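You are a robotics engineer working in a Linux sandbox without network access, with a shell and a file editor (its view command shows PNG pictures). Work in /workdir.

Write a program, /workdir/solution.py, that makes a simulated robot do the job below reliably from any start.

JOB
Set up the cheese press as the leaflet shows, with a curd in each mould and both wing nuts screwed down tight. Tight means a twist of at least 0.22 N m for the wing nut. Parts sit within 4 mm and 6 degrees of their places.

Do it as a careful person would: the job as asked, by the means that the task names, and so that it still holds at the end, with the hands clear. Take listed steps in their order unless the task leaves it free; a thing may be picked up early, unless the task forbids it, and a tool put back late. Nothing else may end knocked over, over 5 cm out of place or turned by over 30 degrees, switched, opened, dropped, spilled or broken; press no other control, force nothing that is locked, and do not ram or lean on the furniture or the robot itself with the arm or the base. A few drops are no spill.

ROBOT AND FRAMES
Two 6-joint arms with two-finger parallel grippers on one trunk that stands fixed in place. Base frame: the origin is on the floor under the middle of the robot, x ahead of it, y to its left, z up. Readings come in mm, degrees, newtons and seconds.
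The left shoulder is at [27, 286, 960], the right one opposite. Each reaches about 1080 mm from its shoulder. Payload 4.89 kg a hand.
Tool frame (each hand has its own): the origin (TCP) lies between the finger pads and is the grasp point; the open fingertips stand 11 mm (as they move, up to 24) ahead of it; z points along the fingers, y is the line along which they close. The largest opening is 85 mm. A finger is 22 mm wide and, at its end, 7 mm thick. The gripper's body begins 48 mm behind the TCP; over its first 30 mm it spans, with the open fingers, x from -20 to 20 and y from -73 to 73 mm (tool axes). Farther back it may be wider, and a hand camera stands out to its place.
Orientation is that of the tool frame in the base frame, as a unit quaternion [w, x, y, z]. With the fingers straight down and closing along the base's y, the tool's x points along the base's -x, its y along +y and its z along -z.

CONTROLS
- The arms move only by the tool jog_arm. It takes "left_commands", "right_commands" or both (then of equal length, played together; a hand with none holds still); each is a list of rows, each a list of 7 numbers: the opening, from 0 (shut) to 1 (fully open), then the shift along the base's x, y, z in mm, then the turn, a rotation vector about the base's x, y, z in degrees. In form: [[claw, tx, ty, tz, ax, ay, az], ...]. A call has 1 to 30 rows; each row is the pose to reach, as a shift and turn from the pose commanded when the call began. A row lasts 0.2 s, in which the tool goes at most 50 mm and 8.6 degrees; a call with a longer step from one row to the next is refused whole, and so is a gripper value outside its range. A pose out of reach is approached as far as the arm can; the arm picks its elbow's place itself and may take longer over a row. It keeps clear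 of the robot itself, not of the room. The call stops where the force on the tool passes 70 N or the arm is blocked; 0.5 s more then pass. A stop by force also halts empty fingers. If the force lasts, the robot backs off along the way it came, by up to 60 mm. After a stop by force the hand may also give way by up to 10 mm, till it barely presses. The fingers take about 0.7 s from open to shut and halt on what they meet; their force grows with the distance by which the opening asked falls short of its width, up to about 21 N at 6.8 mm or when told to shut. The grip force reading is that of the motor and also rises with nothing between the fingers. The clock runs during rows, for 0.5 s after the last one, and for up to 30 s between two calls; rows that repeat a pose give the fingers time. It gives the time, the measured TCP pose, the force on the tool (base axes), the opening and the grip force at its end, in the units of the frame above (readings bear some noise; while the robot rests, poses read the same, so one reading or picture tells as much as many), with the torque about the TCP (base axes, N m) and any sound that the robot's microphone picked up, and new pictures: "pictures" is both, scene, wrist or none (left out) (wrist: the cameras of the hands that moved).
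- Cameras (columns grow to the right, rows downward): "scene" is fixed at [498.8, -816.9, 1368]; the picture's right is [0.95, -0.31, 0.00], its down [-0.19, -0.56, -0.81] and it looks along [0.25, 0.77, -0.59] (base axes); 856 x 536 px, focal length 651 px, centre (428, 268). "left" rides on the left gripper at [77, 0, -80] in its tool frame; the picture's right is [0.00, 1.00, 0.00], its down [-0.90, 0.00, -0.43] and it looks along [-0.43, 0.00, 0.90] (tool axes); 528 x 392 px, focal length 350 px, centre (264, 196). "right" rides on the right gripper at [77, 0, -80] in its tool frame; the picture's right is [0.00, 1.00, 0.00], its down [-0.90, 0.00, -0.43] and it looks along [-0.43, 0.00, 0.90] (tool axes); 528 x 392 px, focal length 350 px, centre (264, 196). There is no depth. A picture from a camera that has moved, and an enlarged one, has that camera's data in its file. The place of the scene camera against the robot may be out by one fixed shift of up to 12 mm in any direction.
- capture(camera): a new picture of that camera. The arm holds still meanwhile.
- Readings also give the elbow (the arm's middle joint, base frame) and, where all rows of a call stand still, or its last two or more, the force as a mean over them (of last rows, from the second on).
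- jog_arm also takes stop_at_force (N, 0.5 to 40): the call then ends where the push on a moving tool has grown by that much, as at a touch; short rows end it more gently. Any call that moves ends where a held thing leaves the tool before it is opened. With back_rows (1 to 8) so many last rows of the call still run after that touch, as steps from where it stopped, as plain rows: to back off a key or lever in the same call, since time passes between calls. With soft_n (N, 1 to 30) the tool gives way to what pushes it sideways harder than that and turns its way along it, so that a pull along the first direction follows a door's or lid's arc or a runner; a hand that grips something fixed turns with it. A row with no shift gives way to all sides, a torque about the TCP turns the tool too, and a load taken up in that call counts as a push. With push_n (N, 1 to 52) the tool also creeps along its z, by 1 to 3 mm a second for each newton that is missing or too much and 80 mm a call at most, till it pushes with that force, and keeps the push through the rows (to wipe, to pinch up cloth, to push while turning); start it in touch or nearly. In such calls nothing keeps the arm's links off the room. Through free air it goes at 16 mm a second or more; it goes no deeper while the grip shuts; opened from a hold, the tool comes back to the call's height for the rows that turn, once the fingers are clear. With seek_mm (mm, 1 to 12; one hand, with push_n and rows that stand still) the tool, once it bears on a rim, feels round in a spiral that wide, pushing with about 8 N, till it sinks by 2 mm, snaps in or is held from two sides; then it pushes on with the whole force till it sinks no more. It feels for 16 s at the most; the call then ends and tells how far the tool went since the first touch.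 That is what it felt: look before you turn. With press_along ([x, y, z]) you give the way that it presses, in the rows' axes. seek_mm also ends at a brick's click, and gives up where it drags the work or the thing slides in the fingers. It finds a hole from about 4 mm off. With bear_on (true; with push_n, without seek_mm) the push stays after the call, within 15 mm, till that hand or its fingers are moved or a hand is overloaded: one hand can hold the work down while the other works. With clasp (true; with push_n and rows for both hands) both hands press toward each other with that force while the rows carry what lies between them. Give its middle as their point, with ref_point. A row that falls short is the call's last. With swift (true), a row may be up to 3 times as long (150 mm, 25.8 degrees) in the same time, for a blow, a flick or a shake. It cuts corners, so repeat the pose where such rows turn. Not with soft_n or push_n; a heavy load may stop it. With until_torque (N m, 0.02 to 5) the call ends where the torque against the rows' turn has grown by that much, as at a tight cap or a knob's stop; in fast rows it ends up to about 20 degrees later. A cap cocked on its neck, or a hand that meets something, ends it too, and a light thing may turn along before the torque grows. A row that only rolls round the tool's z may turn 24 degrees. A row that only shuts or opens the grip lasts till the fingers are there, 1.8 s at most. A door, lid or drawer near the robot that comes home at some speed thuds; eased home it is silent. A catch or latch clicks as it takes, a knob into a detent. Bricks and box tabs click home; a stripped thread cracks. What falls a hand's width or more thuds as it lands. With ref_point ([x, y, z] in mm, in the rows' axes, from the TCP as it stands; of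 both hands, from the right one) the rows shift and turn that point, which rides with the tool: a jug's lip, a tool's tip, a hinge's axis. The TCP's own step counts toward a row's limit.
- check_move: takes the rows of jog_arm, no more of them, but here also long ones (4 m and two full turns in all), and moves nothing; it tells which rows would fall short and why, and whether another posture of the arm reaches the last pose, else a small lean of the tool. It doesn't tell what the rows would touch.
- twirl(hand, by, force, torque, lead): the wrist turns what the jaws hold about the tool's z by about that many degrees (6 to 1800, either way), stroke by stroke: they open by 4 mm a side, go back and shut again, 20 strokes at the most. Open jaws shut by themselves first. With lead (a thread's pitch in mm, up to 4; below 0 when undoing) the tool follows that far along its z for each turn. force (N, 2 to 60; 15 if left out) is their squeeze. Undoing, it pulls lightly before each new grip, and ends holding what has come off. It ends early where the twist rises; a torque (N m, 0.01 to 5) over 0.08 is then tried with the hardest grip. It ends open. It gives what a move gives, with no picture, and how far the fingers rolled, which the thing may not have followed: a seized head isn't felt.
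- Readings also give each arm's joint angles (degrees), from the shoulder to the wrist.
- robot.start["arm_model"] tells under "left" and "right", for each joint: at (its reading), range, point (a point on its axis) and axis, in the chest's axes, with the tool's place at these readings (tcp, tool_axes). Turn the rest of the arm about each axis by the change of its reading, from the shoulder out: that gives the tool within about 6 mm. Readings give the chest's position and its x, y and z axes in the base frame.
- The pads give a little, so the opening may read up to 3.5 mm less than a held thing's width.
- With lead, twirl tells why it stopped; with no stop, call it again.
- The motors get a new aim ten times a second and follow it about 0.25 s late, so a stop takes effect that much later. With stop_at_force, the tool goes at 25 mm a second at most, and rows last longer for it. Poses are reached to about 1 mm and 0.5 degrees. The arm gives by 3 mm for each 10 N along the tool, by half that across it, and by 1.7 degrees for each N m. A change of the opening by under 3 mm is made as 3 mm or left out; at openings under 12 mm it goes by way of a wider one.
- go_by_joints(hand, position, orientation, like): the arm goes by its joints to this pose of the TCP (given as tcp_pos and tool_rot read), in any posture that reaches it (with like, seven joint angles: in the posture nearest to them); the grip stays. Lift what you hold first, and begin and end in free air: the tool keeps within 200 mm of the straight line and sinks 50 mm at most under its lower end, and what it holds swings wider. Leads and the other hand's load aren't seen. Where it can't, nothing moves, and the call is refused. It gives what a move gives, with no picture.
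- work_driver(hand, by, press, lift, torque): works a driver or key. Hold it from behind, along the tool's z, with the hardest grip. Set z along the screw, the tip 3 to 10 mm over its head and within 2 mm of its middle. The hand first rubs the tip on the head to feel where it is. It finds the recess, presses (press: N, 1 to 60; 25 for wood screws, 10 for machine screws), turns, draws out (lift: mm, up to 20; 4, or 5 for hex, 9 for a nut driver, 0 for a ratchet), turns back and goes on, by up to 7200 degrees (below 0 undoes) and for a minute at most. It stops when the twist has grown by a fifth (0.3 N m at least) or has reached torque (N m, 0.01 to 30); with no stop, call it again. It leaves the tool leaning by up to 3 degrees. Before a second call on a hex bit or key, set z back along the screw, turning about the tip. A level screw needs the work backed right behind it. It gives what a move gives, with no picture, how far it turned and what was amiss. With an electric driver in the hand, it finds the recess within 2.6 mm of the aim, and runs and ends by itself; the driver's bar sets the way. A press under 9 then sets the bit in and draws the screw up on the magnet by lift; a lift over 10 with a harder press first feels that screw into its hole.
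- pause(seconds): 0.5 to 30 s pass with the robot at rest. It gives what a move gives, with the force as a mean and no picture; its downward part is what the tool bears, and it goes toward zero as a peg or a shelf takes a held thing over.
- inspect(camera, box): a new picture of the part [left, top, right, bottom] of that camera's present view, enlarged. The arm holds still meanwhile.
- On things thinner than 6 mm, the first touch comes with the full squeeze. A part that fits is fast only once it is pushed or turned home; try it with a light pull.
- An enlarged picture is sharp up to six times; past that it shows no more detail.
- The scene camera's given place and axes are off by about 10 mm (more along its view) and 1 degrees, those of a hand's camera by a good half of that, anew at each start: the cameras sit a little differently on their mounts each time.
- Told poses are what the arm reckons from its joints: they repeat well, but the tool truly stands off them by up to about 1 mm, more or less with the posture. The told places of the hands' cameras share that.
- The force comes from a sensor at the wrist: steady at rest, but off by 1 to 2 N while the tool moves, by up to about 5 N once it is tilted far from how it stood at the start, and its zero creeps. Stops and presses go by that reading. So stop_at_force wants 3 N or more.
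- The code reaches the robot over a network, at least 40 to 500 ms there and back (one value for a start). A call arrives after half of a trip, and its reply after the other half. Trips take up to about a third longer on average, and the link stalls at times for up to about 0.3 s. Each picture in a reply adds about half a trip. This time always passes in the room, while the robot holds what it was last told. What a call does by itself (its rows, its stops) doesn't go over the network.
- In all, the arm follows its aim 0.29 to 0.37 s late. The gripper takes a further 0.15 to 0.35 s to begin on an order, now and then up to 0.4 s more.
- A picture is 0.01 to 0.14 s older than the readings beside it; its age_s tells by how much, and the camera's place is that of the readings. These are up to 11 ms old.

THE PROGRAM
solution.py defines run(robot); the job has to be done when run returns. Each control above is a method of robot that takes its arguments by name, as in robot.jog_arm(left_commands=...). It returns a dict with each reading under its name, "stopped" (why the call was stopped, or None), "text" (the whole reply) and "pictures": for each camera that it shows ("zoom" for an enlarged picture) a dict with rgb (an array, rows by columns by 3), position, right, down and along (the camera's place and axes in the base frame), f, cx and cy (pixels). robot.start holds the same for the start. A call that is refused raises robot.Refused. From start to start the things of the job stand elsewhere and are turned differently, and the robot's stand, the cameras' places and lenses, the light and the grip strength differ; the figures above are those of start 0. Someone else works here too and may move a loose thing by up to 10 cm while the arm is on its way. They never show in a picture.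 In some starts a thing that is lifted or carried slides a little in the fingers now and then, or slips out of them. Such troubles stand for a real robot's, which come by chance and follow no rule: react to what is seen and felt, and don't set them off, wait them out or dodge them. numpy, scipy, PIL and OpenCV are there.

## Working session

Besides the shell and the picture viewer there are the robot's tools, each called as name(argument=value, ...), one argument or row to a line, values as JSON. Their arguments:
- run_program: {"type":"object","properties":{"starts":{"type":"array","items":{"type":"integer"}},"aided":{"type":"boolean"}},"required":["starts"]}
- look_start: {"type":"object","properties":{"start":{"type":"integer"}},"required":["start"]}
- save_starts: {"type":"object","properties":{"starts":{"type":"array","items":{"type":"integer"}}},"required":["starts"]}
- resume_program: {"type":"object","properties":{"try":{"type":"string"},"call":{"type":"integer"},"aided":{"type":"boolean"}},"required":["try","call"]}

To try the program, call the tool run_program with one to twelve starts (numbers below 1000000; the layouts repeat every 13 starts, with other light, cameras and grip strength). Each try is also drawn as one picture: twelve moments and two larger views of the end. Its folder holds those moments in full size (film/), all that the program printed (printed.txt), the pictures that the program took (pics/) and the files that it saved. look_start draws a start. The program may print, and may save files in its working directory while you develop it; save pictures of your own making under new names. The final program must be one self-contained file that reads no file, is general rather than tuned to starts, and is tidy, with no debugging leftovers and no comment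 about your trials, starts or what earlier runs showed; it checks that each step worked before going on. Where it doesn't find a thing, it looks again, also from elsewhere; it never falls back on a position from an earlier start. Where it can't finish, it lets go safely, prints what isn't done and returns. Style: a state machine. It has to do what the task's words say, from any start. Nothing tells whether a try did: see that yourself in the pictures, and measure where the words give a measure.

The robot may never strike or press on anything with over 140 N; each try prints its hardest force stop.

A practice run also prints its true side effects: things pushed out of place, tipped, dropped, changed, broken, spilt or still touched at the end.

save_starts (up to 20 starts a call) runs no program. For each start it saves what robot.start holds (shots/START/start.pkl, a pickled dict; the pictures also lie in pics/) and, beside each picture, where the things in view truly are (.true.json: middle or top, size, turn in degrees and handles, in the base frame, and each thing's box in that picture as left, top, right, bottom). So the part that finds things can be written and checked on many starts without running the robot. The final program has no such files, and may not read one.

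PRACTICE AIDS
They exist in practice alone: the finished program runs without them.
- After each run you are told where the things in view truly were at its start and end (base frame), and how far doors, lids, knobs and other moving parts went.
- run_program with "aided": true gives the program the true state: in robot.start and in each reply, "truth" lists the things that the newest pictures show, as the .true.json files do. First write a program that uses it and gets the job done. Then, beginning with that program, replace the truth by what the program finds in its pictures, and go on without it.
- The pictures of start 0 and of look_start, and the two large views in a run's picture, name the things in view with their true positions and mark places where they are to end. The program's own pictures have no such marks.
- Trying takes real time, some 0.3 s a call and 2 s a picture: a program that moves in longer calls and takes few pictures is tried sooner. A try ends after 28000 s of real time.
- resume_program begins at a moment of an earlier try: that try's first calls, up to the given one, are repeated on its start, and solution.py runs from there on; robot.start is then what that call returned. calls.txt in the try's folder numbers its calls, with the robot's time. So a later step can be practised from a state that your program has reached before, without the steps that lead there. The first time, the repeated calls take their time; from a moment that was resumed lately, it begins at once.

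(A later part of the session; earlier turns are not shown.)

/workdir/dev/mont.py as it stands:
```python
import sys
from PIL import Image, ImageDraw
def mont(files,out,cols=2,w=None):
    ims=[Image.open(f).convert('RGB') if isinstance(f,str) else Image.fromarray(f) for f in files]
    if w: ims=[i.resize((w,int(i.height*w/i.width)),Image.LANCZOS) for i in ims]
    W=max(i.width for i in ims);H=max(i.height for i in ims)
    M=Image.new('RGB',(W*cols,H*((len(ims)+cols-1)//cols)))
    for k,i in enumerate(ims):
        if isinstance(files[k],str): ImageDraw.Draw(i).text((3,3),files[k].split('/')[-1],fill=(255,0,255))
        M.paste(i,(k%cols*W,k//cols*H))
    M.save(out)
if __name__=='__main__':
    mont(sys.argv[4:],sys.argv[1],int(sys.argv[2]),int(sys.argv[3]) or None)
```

```bash
cd /workdir/runs; for d in 032_*; do echo == $d; grep -E '\*\*|stop:|mount off' $d/log.txt | grep -v 'torque' | cut -c1-200 | head -24; done
```

```text
== 032_start29
[19 26s]    mount off [-0.   0.4 -0. ] [0.  0.  0.1] 8
[32 46s]    mount off [0.2 0.3 0.1] [ 0. -0.  0.] 8
[67 151s]    mount off [-0.1  0.3 -0.1] [ 0.1 -0.   0. ] 10
[78 166s]    mount off [-0.1  0.5  0. ] [ 0.1 -0.   0. ] 11
[91 199s]    mount off [ 0.   0.2 -0.2] [ 0.  -0.1 -0.2] 12
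[127 274s]    mount off [-0.3 -0.  -0.2] [-0.1  0.   0. ] 13
[166 346s]    mount off [-0.1 -0.  -0.3] [-0.1  0.   0.1] 15
[353 742s] ** The wing nut is not where it was.
[618 1283s] ** The press is set up and both wing nuts are tight.
== 032_start41
[17 25s]    mount off [-0.3 -0.5  0.1] [-0.1  0.1  0. ] 7
[19 28s]    mount off [-0.1 -0.2  0.4] [-0.1  0.1  0. ] 8
[32 50s]    mount off [0.4 0.  0.1] [ 0.1 -0.   0. ] 8
[34 52s]    mount off [ 0.3 -0.  -0.2] [ 0.1 -0.   0.1] 9
[91 206s]    mount off [ 0.1  0.5 -0.2] [-0.  0.  0.] 12
[110 248s]    mount off [0.1 0.4 0.2] [-0.  0.  0.] 13
[130 287s]    mount off [ 0.6 -0.4  0. ] [-0.  -0.1 -0. ] 14
[219 472s] ** The wooden bar does not sit right.
[232 503s]    mount off [ 0.2  0.4 -0.1] [ 0.1 -0.  -0. ] 19
[244 522s]    mount off [-0.3 -0.4  0. ] [-0.   0.  -0.1] 20
[308 664s]    mount off [ 0.3 -0.5  0. ] [-0.1 -0.1  0.1] 21
[338 747s]    stop: stopped in row 6 (right hand): the held thing left the tool; the commanded pose is now the [0.5, 0.3, 1.1] w 0.0 
[338 747s] ** Trouble: the right hand did not arrive (stopped in row 6 (right hand): the held thing left the tool; the commanded pose is now the measured one)
[352 768s]    mount off [ 0.4 -0.  -0.5] [-0. -0.  0.] 19
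[361 783s]    mount off [-0.2 -0.5  0.1] [-0.1 -0.   0. ] 25
[368 796s]    mount off [0.2 0.2 0.4] [0. 0. 0.] 20
[398 877s]    stop: stopped in row 11 (right hand): the held thing left the tool; the commanded pose is now th [0.4, 0.9, 0.9] w 0.0 
[398 877s] ** Trouble: the right hand did not arrive (stopped in row 11 (right hand): the held thing left the tool; the commanded pose is now the measured one)
[406 890s]    mount off [-0.2 -0.6 -0.3] [-0.  -0.1 -0.1] 25
[412 899s]    mount off [-0.3  0.   0.1] [-0.   0.1  0. ] 28
[415 906s]    mount off [-0.3  0.2  0.5] [-0.   0.   0.1] 28
[419 912s]    mount off [ 0.3 -0.   0.4] [-0.1  0.  -0. ] 30
[423 919s]    mount off [ 0.  -0.3 -0.2] [ 0.  -0.  -0.1] 32
[430 931s]    mount off [0.  0.1 0.4] [ 0. -0.  0.] 30
== 032_start44
[17 30s]    mount off [-0.6  0.3 -0. ] [ 0.1  0.1 -0.1] 7
[28 51s]    mount off [ 0.  -0.4 -0.2] [-0.1  0.  -0. ] 6
[30 56s]    mount off [0.4 0.2 0. ] [ 0.1 -0.1  0.1] 7
[32 60s]    mount off [-0.3  0.6  0.1] [ 0.1 -0.1  0.1] 8
[80 249s]    mount off [0.1 0.4 0. ] [ 0.1  0.  -0. ] 10
[92 274s]    mount off [-0.4  0.2  0.1] [-0.   0.  -0.1] 10
[106 320s]    mount off [-0.3 -0.5 -0.2] [-0.  0. -0.] 11
[162 459s]    mount off [-0.4 -0.1 -0.2] [ 0.1  0.  -0. ] 13
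[182 504s]    mount off [ 0.   0.4 -0.1] [ 0.1 -0.   0.1] 14
[201 554s]    mount off [-0.4 -0.1  0.1] [-0.   0.1  0. ] 15
[218 593s]    stop: stopped in row 18 (left hand): the held thing left the tool; the commanded pose is now the [-0.1, 0.7, -0.3] w 0.0 ['heard: thud']
[218 593s] ** Trouble: the left hand did not arrive (stopped in row 18 (left hand): the held thing left the tool; the commanded pose is now the measured one)
[224 603s]    mount off [-0.3  0.   0.2] [-0.1  0.1 -0. ] 17
[228 610s]    mount off [-0.1  0.4 -0.1] [ 0.1  0.1 -0. ] 19
[235 625s]    mount off [ 0.3 -0.2  0. ] [-0.  -0.1  0. ] 11
[237 629s]    mount off [0.3 0.1 0.2] [-0. -0. -0.] 12
[239 632s]    mount off [-0.2  0.2 -0.7] [-0.1  0.   0.1] 13
[241 637s]    mount off [-0.4 -0.   0.4] [ 0.   0.  -0.1] 14
[250 655s]    mount off [0.1 0.4 0.2] [ 0.1 -0.  -0. ] 23
[252 659s]    mount off [-0.1  0.3 -0. ] [ 0.1 -0.1  0. ] 24
[286 769s]    mount off [ 0.1  0.4 -0. ] [ 0.  -0.1 -0. ] 17
[305 816s] ** The spring is not where it was.
[342 913s]    mount off [0.  0.1 0.4] [-0.   0.1  0.1] 20
[468 1237s]    mount off [0.  0.2 0.5] [-0.1 -0.   0. ] 23
== 032_start45
[2 2s]    mount off [0.3 0.2 0.1] [-0.  0. -0.] 2
[21 33s]    mount off [-0.4 -0.2 -0.1] [ 0. -0. -0.] 9
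[30 52s]    mount off [-0.5  0.   0. ] [-0.  -0.1  0.1] 7
[32 56s]    mount off [-0.3  0.2  0.1] [ 0.1 -0.  -0. ] 8
[75 198s] ** The pan stuck 2.8 mm over its seat.
[82 204s] ** Trouble: the press is not where it was
[83 207s] ** Trouble: no place to put the pan
[84 208s] ** Trouble: no place to put the pan
[89 218s]    mount off [-0.3 -0.4 -0.2] [-0.  -0.1  0. ] 13
[95 230s]    mount off [-0.1  0.3 -0.5] [ 0. -0. -0.] 16
[99 236s]    mount off [-0.3 -0.1 -0.1] [ 0.  -0.1 -0. ] 18
[102 243s]    mount off [ 0.  -0.6  0.3] [-0.  -0.   0.1] 10
[106 250s]    mount off [ 0.1 -0.6  0.1] [-0.1 -0.  -0. ] 12
[110 258s]    mount off [-0.1  0.3  0.2] [ 0.1  0.1 -0. ] 14
[114 263s]    mount off [0.1 0.2 0.3] [-0.  -0.   0.1] 16
[118 271s]    mount off [ 0.1  0.1 -0.3] [ 0.  -0.1  0.1] 18
[130 327s]    mount off [-0.1 -0.5  0.1] [ 0. -0. -0.] 19
[155 383s]    mount off [-0.4 -0.4 -0.1] [ 0.  0. -0.] 19
[158 387s] ** The mould stuck 9.4 mm over its seat.
[161 390s]    mount off [-0.2  0.1 -0.4] [ 0.1  0.  -0. ] 20
[164 394s] ** The mould stuck 9.8 mm over its seat.
[167 397s]    mount off [-0.5 -0.1  0. ] [ 0.  0. -0.] 21
[170 401s] ** The mould stuck 10.6 mm over its seat.
[173 404s]    mount off [ 0.1 -0.4 -0.1] [-0.1 -0.1 -0.1] 22
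== 032_start46
[11 15s]    mount off [ 0.1 -0.3  0.3] [-0.  0. -0.] 4
[26 42s]    mount off [0.2 0.3 0.3] [0. 0. 0.] 5
[30 49s]    mount off [ 0.2 -0.4 -0.1] [-0. -0. -0.] 7
[34 54s]    mount off [ 0.3 -0.2  0.1] [-0. -0.  0.] 9
[240 540s] ** The wooden bar does not sit right.
[428 984s]    mount off [0.4 0.1 0.3] [-0.  -0.   0.1] 19
[472 1078s]    mount off [-0.1 -0.4 -0.2] [-0.1 -0.   0. ] 17
[644 1431s] ** The press is set up and both wing nuts are tight.
== 032_start48
[21 31s]    mount off [-0.5  0.1 -0.3] [-0.   0.1  0. ] 9
[28 44s]    mount off [-0.3 -0.5 -0.3] [-0.1  0.  -0.1] 6
[32 52s]    mount off [-0.2  0.4  0.2] [0.  0.1 0. ] 8
[70 180s]    mount off [-0.2 -0.4 -0.4] [ 0.  0. -0.] 10
[98 252s]    mount off [ 0.3 -0.1 -0.2] [-0.  -0.   0.1] 11
[169 397s] ** The curd is not where it was.
[226 519s]    mount off [ 0.  -0.3 -0.2] [-0.  -0.1 -0.1] 16
[342 764s]    mount off [-0.3 -0.4  0.3] [-0.1 -0.   0.1] 15
[354 782s]    mount off [-0.3  0.1  0.1] [-0.   0.  -0.1] 16
[526 1197s]    mount off [-0.1  0.1  0.4] [ 0. -0.  0.] 17
[700 1541s] ** The press is set up and both wing nuts are tight.
```

View /workdir/runs/032_start45/film.png

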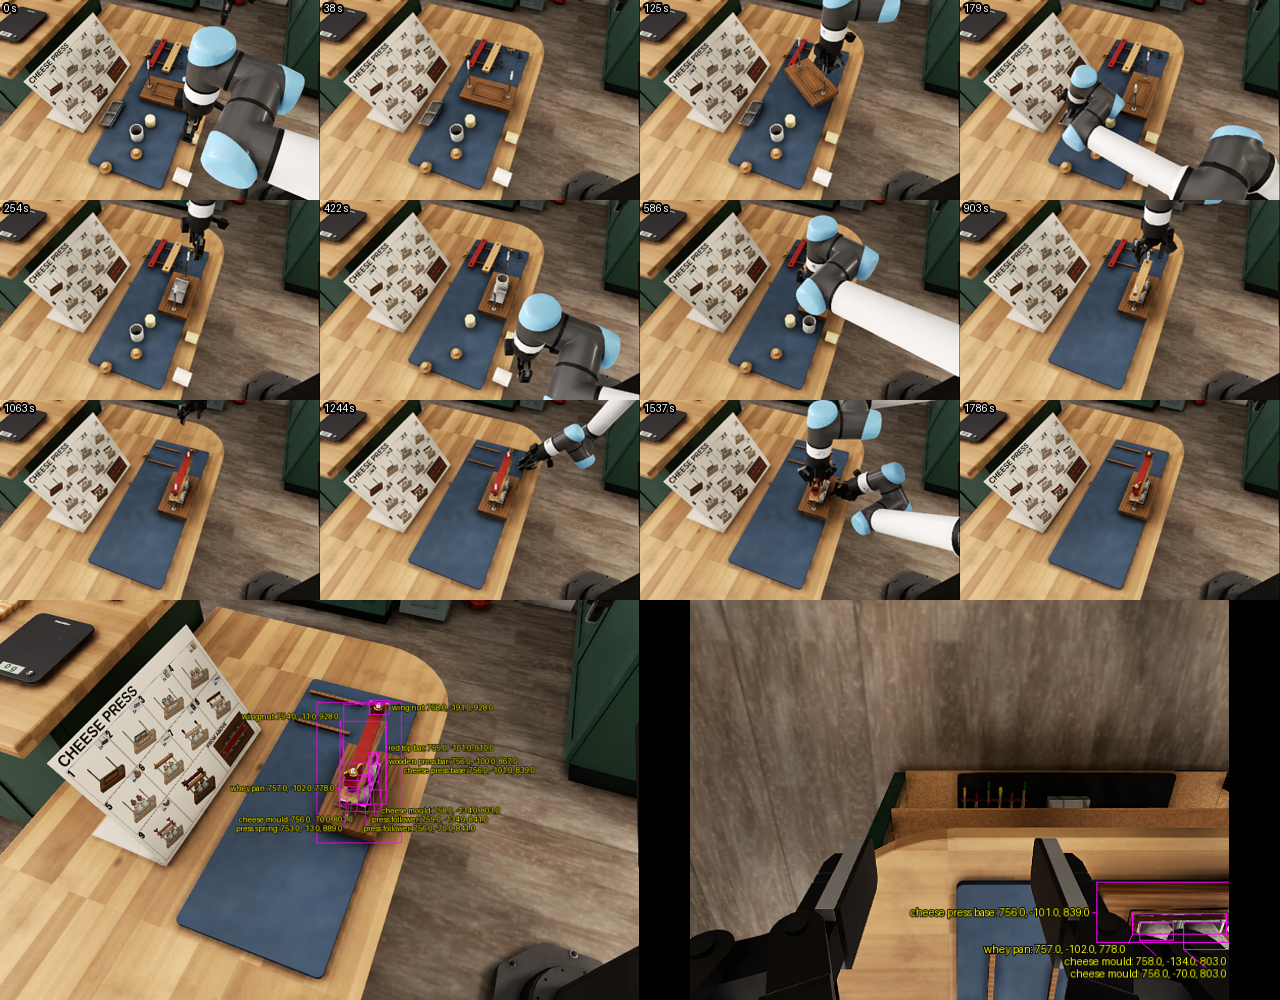

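```bash
cd /workdir/runs; sed -i '/mount off/d' 032_*/log.txt; awk -F'[[ ]' '$2>=56 && $2<=260' 032_start45/log.txt | cut -c1-190
```

```text
[57 149s]    fit#6 base 0.81/0.82 moved [-0.1  0.3  2. ] 0.1 tilt 0.0 z -0.0 ERR [ 0.3 -0.1 -0.1] tilt 0
[57 149s] LOCATE pan [1001.    90.5  748.6]
[63 168s]    fit#7 pan 0.84/0.89 moved [ 0.7 -0.3 -0.4] 0.6 tilt 20.0 z -1.4 ERR [0.7 0.2 0.1] tilt 20
[63 168s]    pin#8 pan 0.84/0.89 moved [ 0.7 -0.3 -0.4] 0.6 tilt 20.0 z -1.4 ERR [0.7 0.2 0.1] tilt 20
[63 168s] TAKE pan [1001.7   90.2  748.1]
[63 168s]    grasp left lean 20 cost 4.6 [993.1  90.5 774.4] 9.6 23.6 0 release lean 40 [ 740.2 -100.5  799.7]
[65 174s]    fit#9 pan 0.49/0.85 moved [ 0.   0.  -0.4] 0.3 tilt 20.3 z -1.7 ERR [ 0.7  0.2 -0.2] tilt 20
[65 174s]    fit#10 pan 0.74/0.88 moved [-0.  -0.  -0.2] 0.2 tilt 20.1 z -1.5 ERR [ 0.7  0.2 -0. ] tilt 20
[66 179s]    feel left None [ 0.6  0.7 -0.4]
[67 180s]    fingers 0 9.9 N 36.8 Tz 0.02 [ 1.1  0.1 -1. ]
[68 182s] CARRY pan [1001.7   90.2  748. ]
[69 182s]    held#11 pan 0.65 [-0.3 -0.  -0.3] [ 0.1 -0.9  0.2] | 0.57 [-2.3  0.6 12. ] [-3.  16.6  1.2] ERR [-2.5 -0.5  0.9] tilt 19
[71 194s] FIT_IN pan [1001.5   89.5  772.9]
[72 194s]    fit#12 base 0.55/0.77 moved [ 0.2 -0.1  0. ] 0.1 tilt 0.0 z -0.0 ERR [ 0.4 -0.2 -0.1] tilt 0
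[73 194s]    held#13 pan 0.60 [ 0.3 -0.   0.1] [-0.1  1.1 -0.1] | 0.63 [-4.4  0.4 -0.7] [-2.2 -0.8  1.9] ERR [-2.2  0.1 -0.4] tilt 0
[75 198s]    feel left 5.8 [ 0.8 -0.7 -2.8]
[75 198s] ** The pan stuck 2.8 mm over its seat.
[78 201s]    fit#14 base 0.46/0.75 moved [ 0.2 -0.2 -0. ] 0.0 tilt 0.0 z -0.0 ERR [ 0.7 -0.4 -0.1] tilt 0
[79 201s]    held#15 pan 0.62 [0.2 0.  0.1] [-0.   1.  -0.1] SLID 0.80 [ 2.7 -0.5 -2.5] [ 2.4 23.8 -2.1] ERR [-5.6 -0.5  0.2] tilt 2
[81 204s]    fit#16 base 0.00/0.60 moved [-0.2  0.4  0. ] 0.1 tilt 0.0 z 0.0 ERR [ 0.5 -0.1 -0.1] tilt 0
[82 204s]    held#17 pan 0.42 [0.1 0.  0.1] [-0.2 -0.2  0.2] SLID 0.60 [12.5  0.7 12.2] [-2.3 15.6  5. ] ERR [  0.1   1.6 -18.8] tilt 25
[82 204s] ** Trouble: the press is not where it was
[82 204s] RECOVER pan [763.1 -98.4 774.2]
[83 207s] SET_ASIDE pan [763.1 -98.4 774.2]
[83 207s] ** Trouble: no place to put the pan
[83 207s] RECOVER pan [763.1 -98.4 774.2]
[84 208s] SET_ASIDE pan [763.1 -98.4 774.2]
[84 208s] ** Trouble: no place to put the pan
[84 208s] RECOVER pan [763.1 -98.4 774.2]
[85 211s]    feel left None [ 1.9 -1.3 -6.8]
[86 213s]    fingers 24 23.2 N 0.0 Tz 0.28 [ 1.3 -1.9 -5.7]
[87 214s] REVIEW pan [763.1 -98.4 785.5]
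[118 271s]    search base 1  9s [('0.74', [757.0, -100.0, 839.0], 0)]
[118 271s]    fit#18 base 0.78/0.80 moved [-0.2  0.2 -0. ] 0.0 tilt 0.0 z -0.0 ERR [ 0.5 -0.2 -0.1] tilt 0
[118 271s]    fit#19 base 0.78/0.80 moved [-0.  -0.   0.1] 0.0 tilt 0.0 z -0.0 ERR [ 0.5 -0.2 -0.1] tilt 0
[118 271s]    search red bar 1  1s [('0.82', [945.0, -315.0, 757.0], 0)]
[118 271s]    search wooden bar 1  2s [('0.90', [865.0, -315.0, 758.0], 0)]
[118 271s]    search pan 1  5s [('0.76', [764.0, -100.0, 780.0], 6)]
[118 271s]    search mould 2  3s [('0.80', [856.0, 148.0, 771.0], 0), ('0.74', [638.0, 243.0, 755.0], 89)]
[118 271s]    search curd 2  4s [('0.75', [828.0, 77.0, 766.0], 0), ('0.60', [648.0, 80.0, 751.0], 90)]
[118 271s]    search wing nut 2  4s [('0.70', [787.0, -401.0, 751.0], 90), ('0.52', [1003.0, -287.0, 748.0], 102)]
[118 271s]    search spring 2  3s [('0.77', [807.0, -276.0, 757.0], 0), ('0.74', [734.0, -375.0, 756.0], 0)]
[118 271s]    search follower 2  3s [('0.83', [828.0, 221.0, 761.0], 0), ('0.78', [913.0, 309.0, 761.0], 0)]
[118 271s] LOCATE pan [764.5 -99.9 780.4]
[122 308s]    fit#20 pan 0.88/0.89 moved [-0.1  0.1 -0.1] 0.6 tilt 5.1 z 30.4 ERR [ 0.4  0.2 -0.7] tilt 5
[122 308s]    pin#21 pan 0.88/0.89 moved [-0.1  0.1 -0.1] 0.6 tilt 5.1 z 30.4 ERR [ 0.4  0.2 -0.7] tilt 5
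[122 308s] TAKE pan [764.4 -99.8 780.3]
[122 308s]    grasp right lean 5 cost 0.2 [ 762.5 -100.   801.6] 9.6 23.6 0 release lean 0 [ 757.5 -100.2  799.4]
[124 314s]    fit#22 pan 0.82/0.84 moved [-0.7 -0.   0.5] 0.5 tilt 5.0 z 30.9 ERR [-0.3  0.1 -0.1] tilt 5
[124 314s]    fit#23 pan 0.85/0.86 moved [-0.   0.1 -0.1] 0.1 tilt 5.1 z 30.3 ERR [ 0.4  0.2 -0.8] tilt 5
[125 318s]    feel left None [-0.7 -0.4  0.3]
[126 320s]    fingers 0 9.9 N 36.4 Tz 0.01 [-0.8 -0.5  0.8]
[127 322s] CARRY pan [764.4 -99.8 780.2]
[128 322s]    held#24 pan 0.84 [ 0. -0.  0.] [ 0.  -0.4  0. ] | 0.85 [ 0.4 -0.1 -0.4] [ 0.2 -0.1  0. ] ERR [-0.2  0.1 -0.7] tilt 5
[129 327s] FIT_IN pan [764.8 -99.9 805.3]
[130 327s]    fit#25 base 0.78/0.82 moved [-0.9 -0.5  0. ] 0.0 tilt 0.0 z -0.0 ERR [-0.4 -0.7 -0.1] tilt 0
[131 327s]    held#26 pan 0.86 [ 0.1 -0.  -0. ] [ 0.1 -0.4  0.1] | 0.87 [ 0.4 -0.1 -0.3] [ 0.2 -0.   0.1] ERR [-0.1 -0.2 -0.1] tilt 0
[133 332s]    feel left 2.8 [-0.7 -0.4  0.8]
[134 333s]    fingers 24 23.2 N 0.0 Tz 0.01 [-0.6 -0.4  0.6]
[135 335s] CHECK_FITTED pan [ 756.6 -100.7  778. ]
[136 335s]    fit#27 pan 0.80/0.83 moved [-0.   0.1 -0.1] 0.4 tilt 0.1 z 27.9 ERR [-0.5  0.5 -0.1] tilt 0
[136 335s] CHECK_AGAIN pan [ 756.6 -100.7  778. ]
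[140 343s]    fit#28 pan 0.86/0.87 moved [ 0.1  0.3 -0.3] 0.3 tilt 0.1 z 27.7 ERR [-0.3  0.6 -0.3] tilt 0
[140 343s]    pin#29 pan 0.86/0.87 moved [ 0.1  0.2 -0.3] 0.3 tilt 0.0 z 27.7 ERR [-0.3  0.6 -0.3] tilt 0
[141 343s]    fit#30 base 0.74/0.74 moved [0.8 0.5 0. ] 0.0 tilt 0.0 z -0.0 ERR [ 0.4 -0.2 -0.1] tilt 0
[141 343s] LOCATE mould [856.3 148.  771. ]
[146 359s]    fit#31 mould 0.89/0.92 moved [ 0.1 -0.2 -0.7] 0.2 tilt 0.2 z -0.3 ERR [ 0.5 -0.2 -0.7] tilt 0
[146 359s]    pin#32 mould 0.89/0.92 moved [ 0.1 -0.3 -0.7] 0.0 tilt 0.0 z -0.3 ERR [ 0.4 -0.3 -0.7] tilt 0
[146 359s] TAKE mould [856.4 147.7 770.3]
[146 359s]    grasp left lean 0 cost 0.0 [856.4 147.7 798.5] 51.0 65.0 0 release lean 0 [ 757.4 -131.9  830.8]
[148 364s]    fit#33 mould 0.84/0.95 moved [-0.2 -0.2  0.6] 0.0 tilt 0.0 z 0.3 ERR [ 0.2 -0.5 -0.1] tilt 0
[148 364s]    fit#34 mould 0.86/0.92 moved [-0.  -0.   0.1] 0.0 tilt 0.0 z -0.2 ERR [ 0.4 -0.3 -0.6] tilt 0
[149 369s]    feel left None [-0.5  0.7 -1. ]
[150 371s]    fingers 0 50.9 N 36.3 Tz 0.00 [-0.3  0.8 -0.6]
[151 373s] CARRY mould [856.4 147.7 770.4]
[152 373s]    held#35 mould 0.93 [ 0.1 -0.1 -0.1] [ 0.  -0.3  0. ] | 0.94 [ 0.3 -0.1 -0.2] [ 0.1 -0.2  0. ] ERR [ 0.9 -0.5 -0.7] tilt 0
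[154 383s] FIT_IN mould [856.9 147.5 795.3]
[155 383s]    fit#36 base 0.79/0.84 moved [ 0.7 -0.5  0. ] 0.0 tilt 0.0 z 0.0 ERR [ 1.1 -0.7 -0.1] tilt 0
[156 383s]    held#37 mould 0.89 [ 0.1 -0.1 -0. ] [ 0.  -0.4  0. ] | 0.90 [ 0.3 -0.1 -0.2] [ 0.1 -0.3  0. ] ERR [ 0.8 -0.3 -0.2] tilt 0
[156 383s]    fit#38 pan 0.62/0.87 moved [ 3.6 -0.3  0. ] 0.5 tilt 0.0 z 28.0 ERR [ 4.  -0.2  0. ] tilt 0
[158 387s]    feel left 12.4 [-2.3  0.2  1.6]
[158 387s] ** The mould stuck 9.4 mm over its seat.
[161 390s]    fit#39 base 0.76/0.81 moved [ 0.3 -0.1 -0. ] 0.1 tilt 0.0 z 0.0 ERR [ 0.4 -0.7 -0.1] tilt 0
[162 390s]    held#40 mould 0.89 [ 0.2 -0.1 -0.1] [ 0.1 -0.3  0. ] | 0.90 [ 0.4 -0.2 -0.2] [ 0.1 -0.2  0. ] ERR [ 0.6  0.3 -0.4] tilt 0
[162 390s]    fit#41 pan 0.29/0.86 moved [ 0.3  0.  -0. ] 0.1 tilt 0.0 z 28.0 ERR [ 2.6 -0.3  0. ] tilt 0
[164 394s]    feel left 12.8 [-0.9  1.3  0.9]
[164 394s] ** The mould stuck 9.8 mm over its seat.
[167 397s]    fit#42 base 0.79/0.82 moved [0.1 0.2 0. ] 0.0 tilt 0.0 z 0.0 ERR [ 0.5 -0.5 -0.1] tilt 0
[168 397s]    held#43 mould 0.88 [ 0.1 -0.1 -0. ] [-0.  -0.3 -0. ] | 0.89 [ 0.4 -0.2 -0.2] [ 0.  -0.2  0. ] ERR [-0.   0.3 -0.2] tilt 0
[168 397s]    fit#44 pan 0.39/0.83 moved [ 0.4 -0.  -0. ] 0.1 tilt 0.0 z 28.0 ERR [ 2.8 -0.1  0. ] tilt 0
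[170 401s]    feel left 13.6 [-1.5  1.   0.4]
[170 401s] ** The mould stuck 10.6 mm over its seat.
[173 404s]    fit#45 base 0.74/0.81 moved [-0.1 -0.3  0. ] 0.0 tilt 0.0 z 0.0 ERR [ 0.4 -0.8 -0.1] tilt 0
[174 404s]    held#46 mould 0.89 [ 0.2 -0.1 -0.1] [ 0.  -0.3  0. ] | 0.90 [ 0.3 -0.2 -0.2] [ 0.  -0.3  0. ] ERR [ 0.6 -0.4 -0.3] tilt 0
[174 404s]    fit#47 pan 0.00/0.85 moved [0.4 0.  0. ] 0.1 tilt 0.0 z 28.0 ERR [ 2.7 -0.3  0. ] tilt 0
[176 409s]    feel left 3.0 [-0.6  0.3 -0.4]
[177 411s]    fingers 65 64.8 N 0.1 Tz 0.01 [-0.9  0.5 -1. ]
[178 413s] CHECK_FITTED mould [ 761.  -133.6  802.6]
[179 413s]    fit#48 mould 0.85/0.90 moved [ 0.  -0.6  0.2] 0.1 tilt 0.1 z 32.2 ERR [ 1.  -0.2 -0.2] tilt 0
[179 413s] LOCATE mould [637.5 243.3 755.3]
[183 422s]    fit#49 mould 0.73/0.74 moved [ 0.1 -0.1 -0. ] 0.9 tilt 90.0 z 13.4 ERR [0.6 0.2 0.3] tilt 90
[183 422s]    pin#50 mould 0.73/0.74 moved [ 0.1 -0.1 -0. ] 0.9 tilt 90.0 z 13.4 ERR [0.6 0.2 0.3] tilt 90
[183 422s] TAKE mould [637.6 243.2 755.3]
[183 422s]    grasp left lean 40 cost 1.6 [626.7 243.9 764.4] 51.0 65.0 1 release lean 50 [736.  264.1 781.6]
[185 430s]    fit#51 mould 0.86/0.88 moved [-0.1  0.4  0. ] 0.2 tilt 89.9 z 13.3 ERR [0.5 0.6 0.3] tilt 90
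[185 430s]    fit#52 mould 0.75/0.76 moved [-0.   0.3 -0. ] 0.1 tilt 89.9 z 13.3 ERR [0.6 0.6 0.3] tilt 90
[186 434s]    feel left None [ 0.3 -0.2 -3.5]
[187 437s]    fingers 0 49.9 N 36.5 Tz 0.02 [ 0.5 -0.2 -3.4]
[188 439s] CARRY mould [637.6 243.6 755.3]
[189 439s]    held#53 mould 0.85 [ 0.2 -0.1  0.2] [-0.  0. -0.] | 0.84 [ 0.1 -0.1 -0.3] [-0.  -0.8 -0. ] ERR [0.4 0.2 0.5] tilt 90
[189 439s] SET_ASIDE mould [637.4 243.2 779.5]
[191 445s]    held#54 mould 0.97 [ 0.1 -0.1 -0.2] [-0.  -0.6 -0. ] | 0.98 [ 0.2 -0.1  0.1] [-0.   0.  -0.1] ERR [ 0.1  0.7 -0.3] tilt 0
[192 448s]    feel left 8.3 [0.  0.8 0.1]
[193 450s]    fingers 65 65.3 N 0.1 Tz 0.01 [-0.1  0.5 -0.7]
[194 451s] CHECK_SET_DOWN mould [732.9 273.  771.1]
[196 455s]    fit#55 mould 0.92/0.94 moved [ 0.2 -1.1  0.3] 0.0 tilt 0.0 z 0.3 ERR [ 0.   0.2 -0.1] tilt 0
[196 455s] LOCATE mould [733.  272.2 770.9]
[200 462s]    fit#56 mould 0.90/0.92 moved [ 0.   0.1 -0.2] 0.2 tilt 0.2 z 0.1 ERR [ 0.   0.3 -0.3] tilt 0
[200 462s]    pin#57 mould 0.90/0.92 moved [ 0.   0.1 -0.2] 0.0 tilt 0.0 z 0.1 ERR [ 0.   0.2 -0.3] tilt 0
[200 462s] TAKE mould [733.  272.2 770.7]
[200 462s]    grasp left lean 0 cost 0.0 [733.  272.2 798.9] 51.0 65.0 0 release lean 0 [760.5 -69.9 830.8]
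[202 468s]    fit#58 mould 0.93/0.95 moved [-0.2 -0.   0.2] 0.0 tilt 0.0 z 0.4 ERR [-0.2  0.2 -0. ] tilt 0
[202 468s]    fit#59 mould 0.91/0.93 moved [-0.1  0.   0. ] 0.0 tilt 0.0 z 0.2 ERR [-0.   0.3 -0.2] tilt 0
[203 473s]    feel left None [-0.3  1.3  0. ]
[204 475s]    fingers 0 51.2 N 36.9 Tz -0.01 [-0.5  1.2  0. ]
[205 477s] CARRY mould [733.  272.3 770.8]
[206 477s]    held#60 mould 0.92 [ 0.  -0.2 -0.1] [ 0.  -0.1  0. ] | 0.92 [ 0.  -0.2 -0.1] [ 0.  -0.1  0. ] ERR [-0.1  0.1 -0.7] tilt 0
[207 482s]    stop: stopped in row 19 (left hand): the held thing left the tool; the commanded pose is now the [-0.8, 1.3, -0.6] w 6.7 ['heard: thud']
[207 482s] ** Trouble: the left hand did not arrive (stopped in row 19 (left hand): the held thing left the tool; the commanded pose is now the measured one)
[207 482s] RECOVER mould [732.9 272.1 795.3]
[208 484s]    fingers 65 65.6 N 0.2 Tz -0.03 [0.  1.2 0.3]
[209 486s] REVIEW mould [ 750.6   45.2 1009. ]
[241 552s]    search base 1  9s [('0.70', [758.0, -100.0, 839.0], 0)]
[241 552s]    fit#61 base 0.75/0.76 moved [-0.3  0.4  0. ] 0.1 tilt 0.0 z 0.0 ERR [ 0.1 -0.4 -0.1] tilt 0
[241 552s]    fit#62 base 0.75/0.76 moved [ 0.  0. -0.] 0.0 tilt 0.0 z 0.0 ERR [ 0.1 -0.4 -0.1] tilt 0
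[241 552s]    search red bar 1  1s [('0.78', [945.0, -315.0, 757.0], 0)]
[241 552s]    search wooden bar 1  2s [('0.86', [865.0, -315.0, 758.0], 0)]
[241 552s]    search mould 1  2s [('0.85', [750.0, 68.0, 771.0], 0)]
[241 552s]    search curd 2  4s [('0.72', [828.0, 77.0, 766.0], 0), ('0.69', [648.0, 80.0, 751.0], 90)]
[241 552s]    search wing nut 2  4s [('0.68', [787.0, -401.0, 751.0], 89), ('0.47', [1004.0, -288.0, 748.0], 98)]
[241 552s]    search spring 2  3s [('0.71', [734.0, -375.0, 756.0], 0), ('0.67', [807.0, -276.0, 757.0], 0)]
[241 552s]    search follower 2  3s [('0.84', [828.0, 221.0, 761.0], 0), ('0.79', [912.0, 309.0, 761.0], 0)]
[241 552s] LOCATE mould [749.7  67.7 770.9]
[245 591s]    fit#63 mould 0.82/0.93 moved [ 0.2 -0.3 -0.2] 0.3 tilt 0.3 z 0.1 ERR [ 0.9 -0.6 -0.3] tilt 0
[245 591s]    pin#64 mould 0.82/0.93 moved [ 0.1 -0.3 -0.2] 0.0 tilt 0.0 z 0.0 ERR [ 0.9 -0.6 -0.3] tilt 0
[245 591s] TAKE mould [749.9  67.4 770.7]
[245 591s]    grasp left lean 0 cost 0.0 [749.9  67.4 798.9] 51.0 65.0 0 release lean 0 [760.2 -69.4 830.8]
[247 598s]    fit#65 mould 0.91/0.92 moved [0.2 0.2 0.3] 0.0 tilt 0.0 z 0.3 ERR [ 1.1 -0.4 -0.1] tilt 0
[247 598s]    fit#66 mould 0.85/0.92 moved [ 0.  0. -0.] 0.0 tilt 0.0 z 0.0 ERR [ 0.9 -0.5 -0.4] tilt 0
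[248 602s]    feel left None [-0.5  1.  -0.2]
[249 604s]    fingers 0 50.9 N 37.4 Tz 0.00 [-0.6  1.  -0.1]
[250 606s] CARRY mould [749.9  67.5 770.6]
[251 606s]    held#67 mould 0.88 [ 0.1 -0.1 -0.1] [-0.  -0.2 -0. ] | 0.89 [ 0.3 -0.1 -0.3] [-0.  -0.1 -0. ] ERR [ 0.8  0.2 -0.6] tilt 0
[253 619s] FIT_IN mould [749.8  67.2 795.4]
[254 619s]    fit#68 base 0.50/0.80 moved [-0.2 -0.  -0. ] 0.1 tilt 0.0 z 0.0 ERR [-0.1 -0.4 -0.1] tilt 0
[255 619s]    held#69 mould 0.89 [ 0.1 -0.1 -0.1] [-0.1 -0.2 -0. ] | 0.90 [ 0.2 -0.1 -0.2] [-0.  -0.1 -0. ] ERR [ 0.2  0.3 -0.4] tilt 0
[255 619s]    fit#70 pan 0.61/0.78 moved [-2.2 -0.8  0. ] 0.9 tilt 0.0 z 28.0 ERR [-0.4 -0.7  0. ] tilt 0
[257 624s]    feel left 3.4 [-0.7  0.6  0.4]
[258 626s]    fingers 65 64.8 N 0.0 Tz 0.00 [-0.8  0.6  0.3]
[259 628s] CHECK_FITTED mould [757.8 -70.2 802.6]
[260 628s]    fit#71 mould 0.82/0.92 moved [0.3 0.3 0.2] 0.3 tilt 0.3 z 32.2 ERR [ 0.1  0.  -0.2] tilt 0
[260 628s] LOCATE curd [828.4  77.1 766.4]
```

```bash
cd /workdir/dev; cat e_scene.py
```

```text
# ---------------------------------------------------------------- finding things

LEAST_SCORE = 0.42
NO_SHIFT = np.zeros((1, 3))
CLOSE_REACHES = (3.0, 2.0, 1.3, 0.8, 0.6)
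JOGS = np.vstack([size * np.eye(6) for size in (2, -2, 1, -1)] + [np.random.default_rng(0).normal(size=(36, 6))])


def colour_vote(views, colour, points):
    """The share of the pictures that show the colour at each point, and how many show the point at all."""
    votes, seen = np.zeros((2, len(points)))
    for view in views:
        pixels = np.resize(view.project(points)[0], (len(points) // 500 + 1, 500, 2))
        free = sample(view.free(), pixels).ravel()[:len(points)]
        votes += free * sample(view.tint(colour), pixels).ravel()[:len(points)]
        seen += free
    return votes / np.maximum(seen, 1), seen


def rough_board(views, height):
    """The pose of the largest blue patch on a level at that height, its x along its length, or None."""
    xs, ys = np.arange(350.0, 1300, 4), np.arange(-750.0, 750, 4)
    blue = colour_vote(views, "blue", grid(xs, ys, [height]))[0].reshape(len(xs), len(ys)) > 0.5
    labels, count = ndimage.label(ndimage.binary_closing(ndimage.binary_opening(blue), iterations=12))
    if not count:
        return None
    rows, columns = np.nonzero(labels == 1 + np.argmax(np.bincount(labels.ravel())[1:]))
    middle, size, angle = cv2.minAreaRect(np.float32(np.c_[xs[rows], ys[columns]]))
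    if max(size) < BOARD_HALF[0]:
        return None
    return flat_pose(*middle, height - BOARD_THICKNESS, wrap(angle + 90 * (size[1] > size[0]) + 90, 180) - 90)


def best_match(shape, places, shifts, views, blur):
    """Of all shifts of all places, the pose at which the shape's edges match the pictures best."""
    scores = []
    for place in places:
        edges, seen = sum(view.edge_match(shape, place, shifts, blur) for view in views)
        scores.append(edges / (seen + 0.1))
    row, column = np.unravel_index(np.argmax(scores), np.shape(scores))
    return shifted(places[row], shifts[column])


def fit_in_hand(kind, view, held, width):
    """The fit of a thing between the fingers, and whether it has slid. The farther, the clearer that has to show,
    above all sideways, and in a spring, whose coils look alike."""
    tool = view.tool
    forward = unit(np.cross(tool[:3, 1], -Z))
    axes = np.array([forward, tool[:3, 1], np.cross(forward, tool[:3, 1])]).T
    expected, pinch = tool @ held, apply(tool, (0, 0, pad_tip(width) - 7))
    shifts, loose = grid(np.arange(-9, 10, 1.5), [0], np.arange(-6, 19, 1.5)) @ axes.T, 5 if kind is NUT else 1.2
    guesses = [shifted(expected, -drop * Z) for drop in (3, 6, 9, 12)]
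    for roll in (0, -3, 3, -6, 6) if kind is PAN else (0,):
        places = [turned_about(expected, axes @ (roll, pitch, 0), pinch) for pitch in np.arange(-24, 25, 8)]
        guesses.append(best_match(kind.shape, places, shifts, [view], 1.2))

    def merit(result):
        shift = apply(result.place, kind.middle) - apply(expected, kind.middle)
        way = np.linalg.norm(shift * (3, 3, 1)) + kind.turned(expected, result.place) / 2
        return result.support - way * (0.02 if kind is SPRING else 0.002)

    fitted = lambda guess, slack: fit(kind.shape, guess, [view], slack, CLOSE_REACHES[1:], (), axes)
    slid = max((fitted(guess, (2, 0.7, 4, loose, 6, loose)) for guess in guesses), key=merit)
    still = fitted(expected, (0.4, 0.7, 1.5, loose, 2 * loose, loose))
    return (slid, True) if merit(slid) > still.support + 0.07 else (still, False)


def within(place, half, points):
    """Whether points lie over the rectangle of these half sizes round a level pose."""
    x, y = points[..., 0] - place[0, 3], points[..., 1] - place[1, 3]
    return (np.abs(x * place[0, 0] + y * place[1, 0]) < half[0]) & (np.abs(x * place[0, 1] + y * place[1, 1]) < half[1])


class Scene:
    """The board, the leaflet and the loose things, as far as they are known. The board's y points away."""

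    def __init__(self, board):
        self.board, self.things, self.front = Thing(BOARD, board), [], -np.inf

    @property
    def table(self):
        return self.board.place[2, 3]

    def all(self, kind):
        return [thing for thing in self.things if thing.kind is kind]

    def solids(self, leave_out=()):
        return [solid for thing in self.things if thing not in leave_out for solid in thing.solids()]

    def obstacles(self, leave_out=()):
        """All that a hand has to keep clear of."""
        table = block((-2000, 2000), (-2000, 2000), (-500, 0))
        slab = block(BOARD_HALF[0] * np.array([-1, 1]), BOARD_HALF[1] * np.array([-1, 1]), (0, BOARD_THICKNESS))
        return [table.moved(self.board.place), slab.moved(self.board.place)] + self.board.solids() + self.solids(leave_out)

    def ground(self, points, leave_out=None):
        """The height of the table, the board or the base under each point."""
        heights = self.table + BOARD_THICKNESS * within(self.board.place, BOARD_HALF - 1, points)
        for base in self.all(BASE):
            if base is not leave_out:
                heights = np.where(within(base.place, BASE_HALF, points), base.place[2, 3] + BASE_TOP, heights)
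        return heights

    def off_table(self, points):
        return apply(inverse(self.board.place), points)[..., 1] < self.front + 12

    def gap(self, kind, place, shifts=NO_SHIFT, leave_out=None):
        """How far a thing hovers over the ground, for each shift."""
        points = apply(place, kind.surface)
        points = points[points[:, 2] < points[:, 2].min() + BOARD_THICKNESS + 1]
        points = np.vstack([points[::1 + len(points) // 40], points[np.argmin(points[:, 2])]]) + shifts[:, None]
        return np.min(points[..., 2] - self.ground(points, leave_out), axis=1)

    def let_settle(self, thing, fall):
        """Tips a thing into the nearest of the ways in which it rests, and onto the ground if that is within fall."""
        place, outline = thing.place, apply(thing.place, thing.kind.hull)
        excess = min((tilt(place) - lean for lean, _ in [(0, 0), *thing.kind.lying]), key=abs)
        place = turned_about(place, excess * unit(np.cross(place[:3, 2], Z)), outline[np.argmin(outline[:, 2])])
        gap = self.gap(thing.kind, place, leave_out=thing)[0]
        thing.place = shifted(place, -gap * Z) if gap < fall else place

    def set_top_outward(self, thing):
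        """Of a lying thing whose ends look alike, the top is the end away from the board that it tipped off."""
        if thing.kind.reversible and tilt(thing.place) > 60:
            across, axis = (apply(inverse(self.board.place), p)[:2] for p in (thing.middle, thing.middle + thing.place[:3, 2]))
            if np.max(np.abs(axis) - BOARD_HALF) < np.max(np.abs(across) - BOARD_HALF):
                thing.place = turned_about(thing.place, 180 * thing.place[:3, 0], thing.middle)

    def tiles(self, kind, views, size, margin):
        """The middles of those squares, up to margin beyond the board, where the pictures show the thing's colour."""
        xs, ys = (np.arange(-half, half, size) for half in BOARD_HALF + margin)
        inner = (np.arange(8) + 0.5) * size / 8
        points = apply(self.board.place, (grid(xs, ys, [0])[:, None] + grid(inner, inner, [0])).reshape(-1, 3))
        points[:, 2] = self.ground(points) + min(kind.middle[2], BASE_TOP)
        votes, seen = colour_vote(views, kind.colour, points)
        tinted = (votes > 0.45) & (seen > 1.5) & ~self.off_table(points)
        for thing in self.things:
            tinted &= ~thing.covers(points)
        return points.reshape(-1, 64, 3).mean(1)[tinted.reshape(-1, 64).any(1)]

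    def guesses(self, kind, views, middle, size, thorough):
        """Scores and poses of the likeliest ways in which the thing may rest in one square."""
        pixels = [view.project(middle)[0] for view in views]
        order = np.argsort([np.linalg.norm((p - v.centre) / v.size) for p, v in zip(pixels, views)])
        views = [views[k] for k in order if sample(views[k].free(), [[pixels[k]]]) > 0.5][:4]
        inner = ((np.arange(12) + 0.5) / 12 - 0.5) * size
        level = grid(inner, inner, [0]) @ self.board.place[:3, :3].T
        on_board = apply(inverse(self.board.place), middle)[:2]
        at_edge = np.abs(np.abs(on_board) - BOARD_HALF) < kind.radius + size / 2
        outward, out = (np.sign(on_board)[:, None] * self.board.place[:3, :2].T)[at_edge], []
        for rotation in kind.rests(outward, thorough) if views else ():
            place = pose(rotation, middle - rotation @ kind.middle)
            shifts = level - np.outer(self.gap(kind, place, level) - RAIL_HEIGHT * kind.bar, Z)
            place, shifts = shifted(place, shifts.mean(0)), shifts - shifts.mean(0)
            tint, seen = sum(view.colour_match(kind.shape, kind.colour, place, shifts) for view in views)
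            tint /= seen + 2
            likely = tint > 0.4
            if likely.any():
                edges, seen = sum(view.edge_match(kind.shape, place, shifts[likely], kind.blur) for view in views)
                scores = tint[likely] * edges / np.maximum(seen + 0.3, 1.5)
                out.append((scores.max(), shifted(place, shifts[likely][np.argmax(scores)])))
        return sorted(out, key=lambda guess: -guess[0])[:4]

    def refine(self, kind, guess, views, reaches, slack, leave_out=(), axes=np.eye(3)):
        """The thing fitted from a guess, scored by how much of its outline and its colour the pictures show."""
        middle = apply(guess, kind.middle)
        views = [view for view in views if view.inside(view.project(middle)[0], -view.size[0] / 5)]
        blockers = self.solids(leave_out)
        result = fit(kind.shape, guess, views, slack, reaches, blockers, axes)
        tint, seen = sum((view.colour_match(kind.shape, kind.colour, result.place, NO_SHIFT, blockers)[:, 0]
                          for view in views), np.zeros(2))
        sight = min(1.0, result.count / (0.3 * len(kind.shape.points)))
        support = result.support * min(1.0, result.count / 25)
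        score = result.support * sight * np.sqrt(min(tint / (seen + 1) / kind.density, 1))
        return Thing(kind, result.place, score, support)

    def refit(self, thing, views, slack=None, spread=12.0):
        """A known thing fitted anew, from where it was and from the best match up to spread away."""
        kind, start, steps = thing.kind, thing.place, np.linspace(-spread, spread, 17)
        if slack is None and kind is BASE:
            start = flat_pose(*start[:2, 3], self.table + BOARD_THICKNESS, heading(start[:3, 0]))
            slack = (5, 5, 0.05, 0.02, 0.02, 4)
        elif slack is None:
            slack = (6, 6, 0.7, 0.1, 0.1, 8) if tilt(start) < 1 else (6, 6, 2, 5, 5, 8)
        turns = [0] if kind.round else np.arange(-90, 90, 9) if kind is NUT else np.arange(-4, 5) * kind.yaw_step * spread / 50
        places = [start @ pose(turn(angle * Z)) for angle in turns]
        guess = best_match(kind.shape, places, grid(steps, steps, [0]), views, min(kind.blur, spread / 4 + 0.5))
        old, new = (self.refine(kind, place, views, CLOSE_REACHES, slack, [thing]) for place in (start, guess))
        return new if new.score > 1.04 * old.score else old

    def pin_down(self, thing, views):
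        """A known thing fitted freely to pictures from several sides. Its edges may be mistaken for each other, so
        the fit is begun anew from poses all round it, but not that of a spring, which would jump from coil to coil.
        The thing is taken to stand level where that fits as well."""
        kind, slack = thing.kind, (6, 6, 3, 6, 6, 8)
        if kind is BASE:
            return self.refit(thing, views)
        best = self.refit(thing, views, slack)
        for jog in JOGS * np.repeat([2.2, np.degrees(4 / kind.radius)], 3) if kind is not SPRING else ():
            other = self.refine(kind, best.place @ nudge(np.eye(4), jog, kind.middle), views, CLOSE_REACHES, slack, [thing])
            best = other if other.score > 1.02 * best.score else best
        if tilt(best.place) < 10:
            level = self.refine(kind, levelled(best.place, best.middle), views, CLOSE_REACHES, (6, 6, 3, 0.1, 0.1, 8), [thing])
            best = level if level.score > 0.95 * best.score else best
        return best

    def measure(self, thing, views, slack=None, spread=12.0):
        """Corrects the place of a known thing. Returns whether the pictures show it."""
        seen = self.refit(thing, views, slack, spread)
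        if seen.score > LEAST_SCORE:
            thing.place = seen.place
        return seen.score > LEAST_SCORE

    def is_free(self, thing):
        """Whether the thing is clear of all others that are known."""
        inside = apply(thing.place, thing.kind.middle + 0.7 * (thing.kind.hull - thing.kind.middle))
        return all(np.mean(other.encloses(inside)) < 0.15 for other in self.things if other is not thing)

    def search(self, kind, views, wanted, margin, thorough=False):
        """Adds up to so many things of a kind that the pictures show and that are not yet known."""
        size = 20 * kind.blur
        tiles = self.tiles(kind, views, size, margin)
        guesses = sorted((guess for tile in tiles for guess in self.guesses(kind, views, tile, size, thorough)),
                         key=lambda guess: -guess[0])
        tried, fits = [], []
        for score, place in guesses:
            guess = Thing(kind, place)
            if sum(np.linalg.norm(guess.middle - other) < 15 for other in tried) < 4 and self.is_free(guess):
                tried.append(guess.middle)
                level = tilt(place) < 1
                fits.append(self.refine(kind, place, views, kind.blur * np.array([1.6, 1.2, 0.8, 0.6, 0.4]),
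                                        (10, 10, 6, 0.1, 0.1, 15) if level else (10, 10, 4, 6, 6, 15)))
                fits[-1].score *= (1.0 if level else 0.95) * (0.65 if self.off_table(fits[-1].middle) else 1.0)
                if len(fits) >= 4 + 4 * wanted:
                    break
        found = []
        for thing in sorted(fits, key=lambda t: -t.score):
            if len(found) < wanted and thing.score > LEAST_SCORE and self.is_free(thing):
                self.set_top_outward(thing)
                found.append(thing)
                self.things.append(thing)
        return found

    def settle(self, views):
        """Finds the base, and with it the cameras' mounts, the board, the table's top and edge, and the leaflet."""
        found = self.search(BASE, views, 1, 0)
        if not found:
            return False
        adjust(views, found, (5, 4, 3, 2, 1.5, 1))
        place = shifted(self.board.place, (found[0].place[2, 3] - BOARD_THICKNESS - self.table) * Z)
        self.board.place = fit(BOARD.shape, place, views, (20, 20, 0.01, 0.01, 0.01, 5), (12, 8, 5, 3, 2), self.solids()).place
        xs, ys = np.arange(-300, 300, 10), -BOARD_HALF[1] - np.arange(10, 300, 5)
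        wood = colour_vote(views, "wood", apply(self.board.place, grid(xs, ys, [0])))[0].reshape(len(xs), -1).mean(0)
        self.front = ys[np.argmax(np.cumsum(wood - 0.6))]
        behind = self.board.place @ pose(position=(0, BOARD_HALF[1] + 140, 0))
        shifts = grid(np.arange(-250, 251, 8), np.arange(-60, 150, 6), [0]) @ behind[:3, :3].T
        edges, seen = sum(view.edge_match(LEAFLET.shape, behind, shifts, LEAFLET.blur) for view in views)
        tint, skin = sum(view.colour_match(LEAFLET.shape, LEAFLET.colour, behind, shifts) for view in views)
        guess = shifted(behind, shifts[np.argmax(edges / (seen + 0.3) * tint / (skin + 2))])
        self.things.append(self.refine(LEAFLET, guess, views, (10, 8, 6, 4, 2), (20, 20, 0.01, 0.01, 0.01, 5)))
        return True
```

```bash
cd /workdir/runs/032_start45; python3 ../../dev/mont.py /tmp/m.png 3 430 ov/011.jpg ov/013.jpg ov/015.jpg ov/017.jpg ov/038.jpg ov/041.jpg
```

```text
(no output)
```

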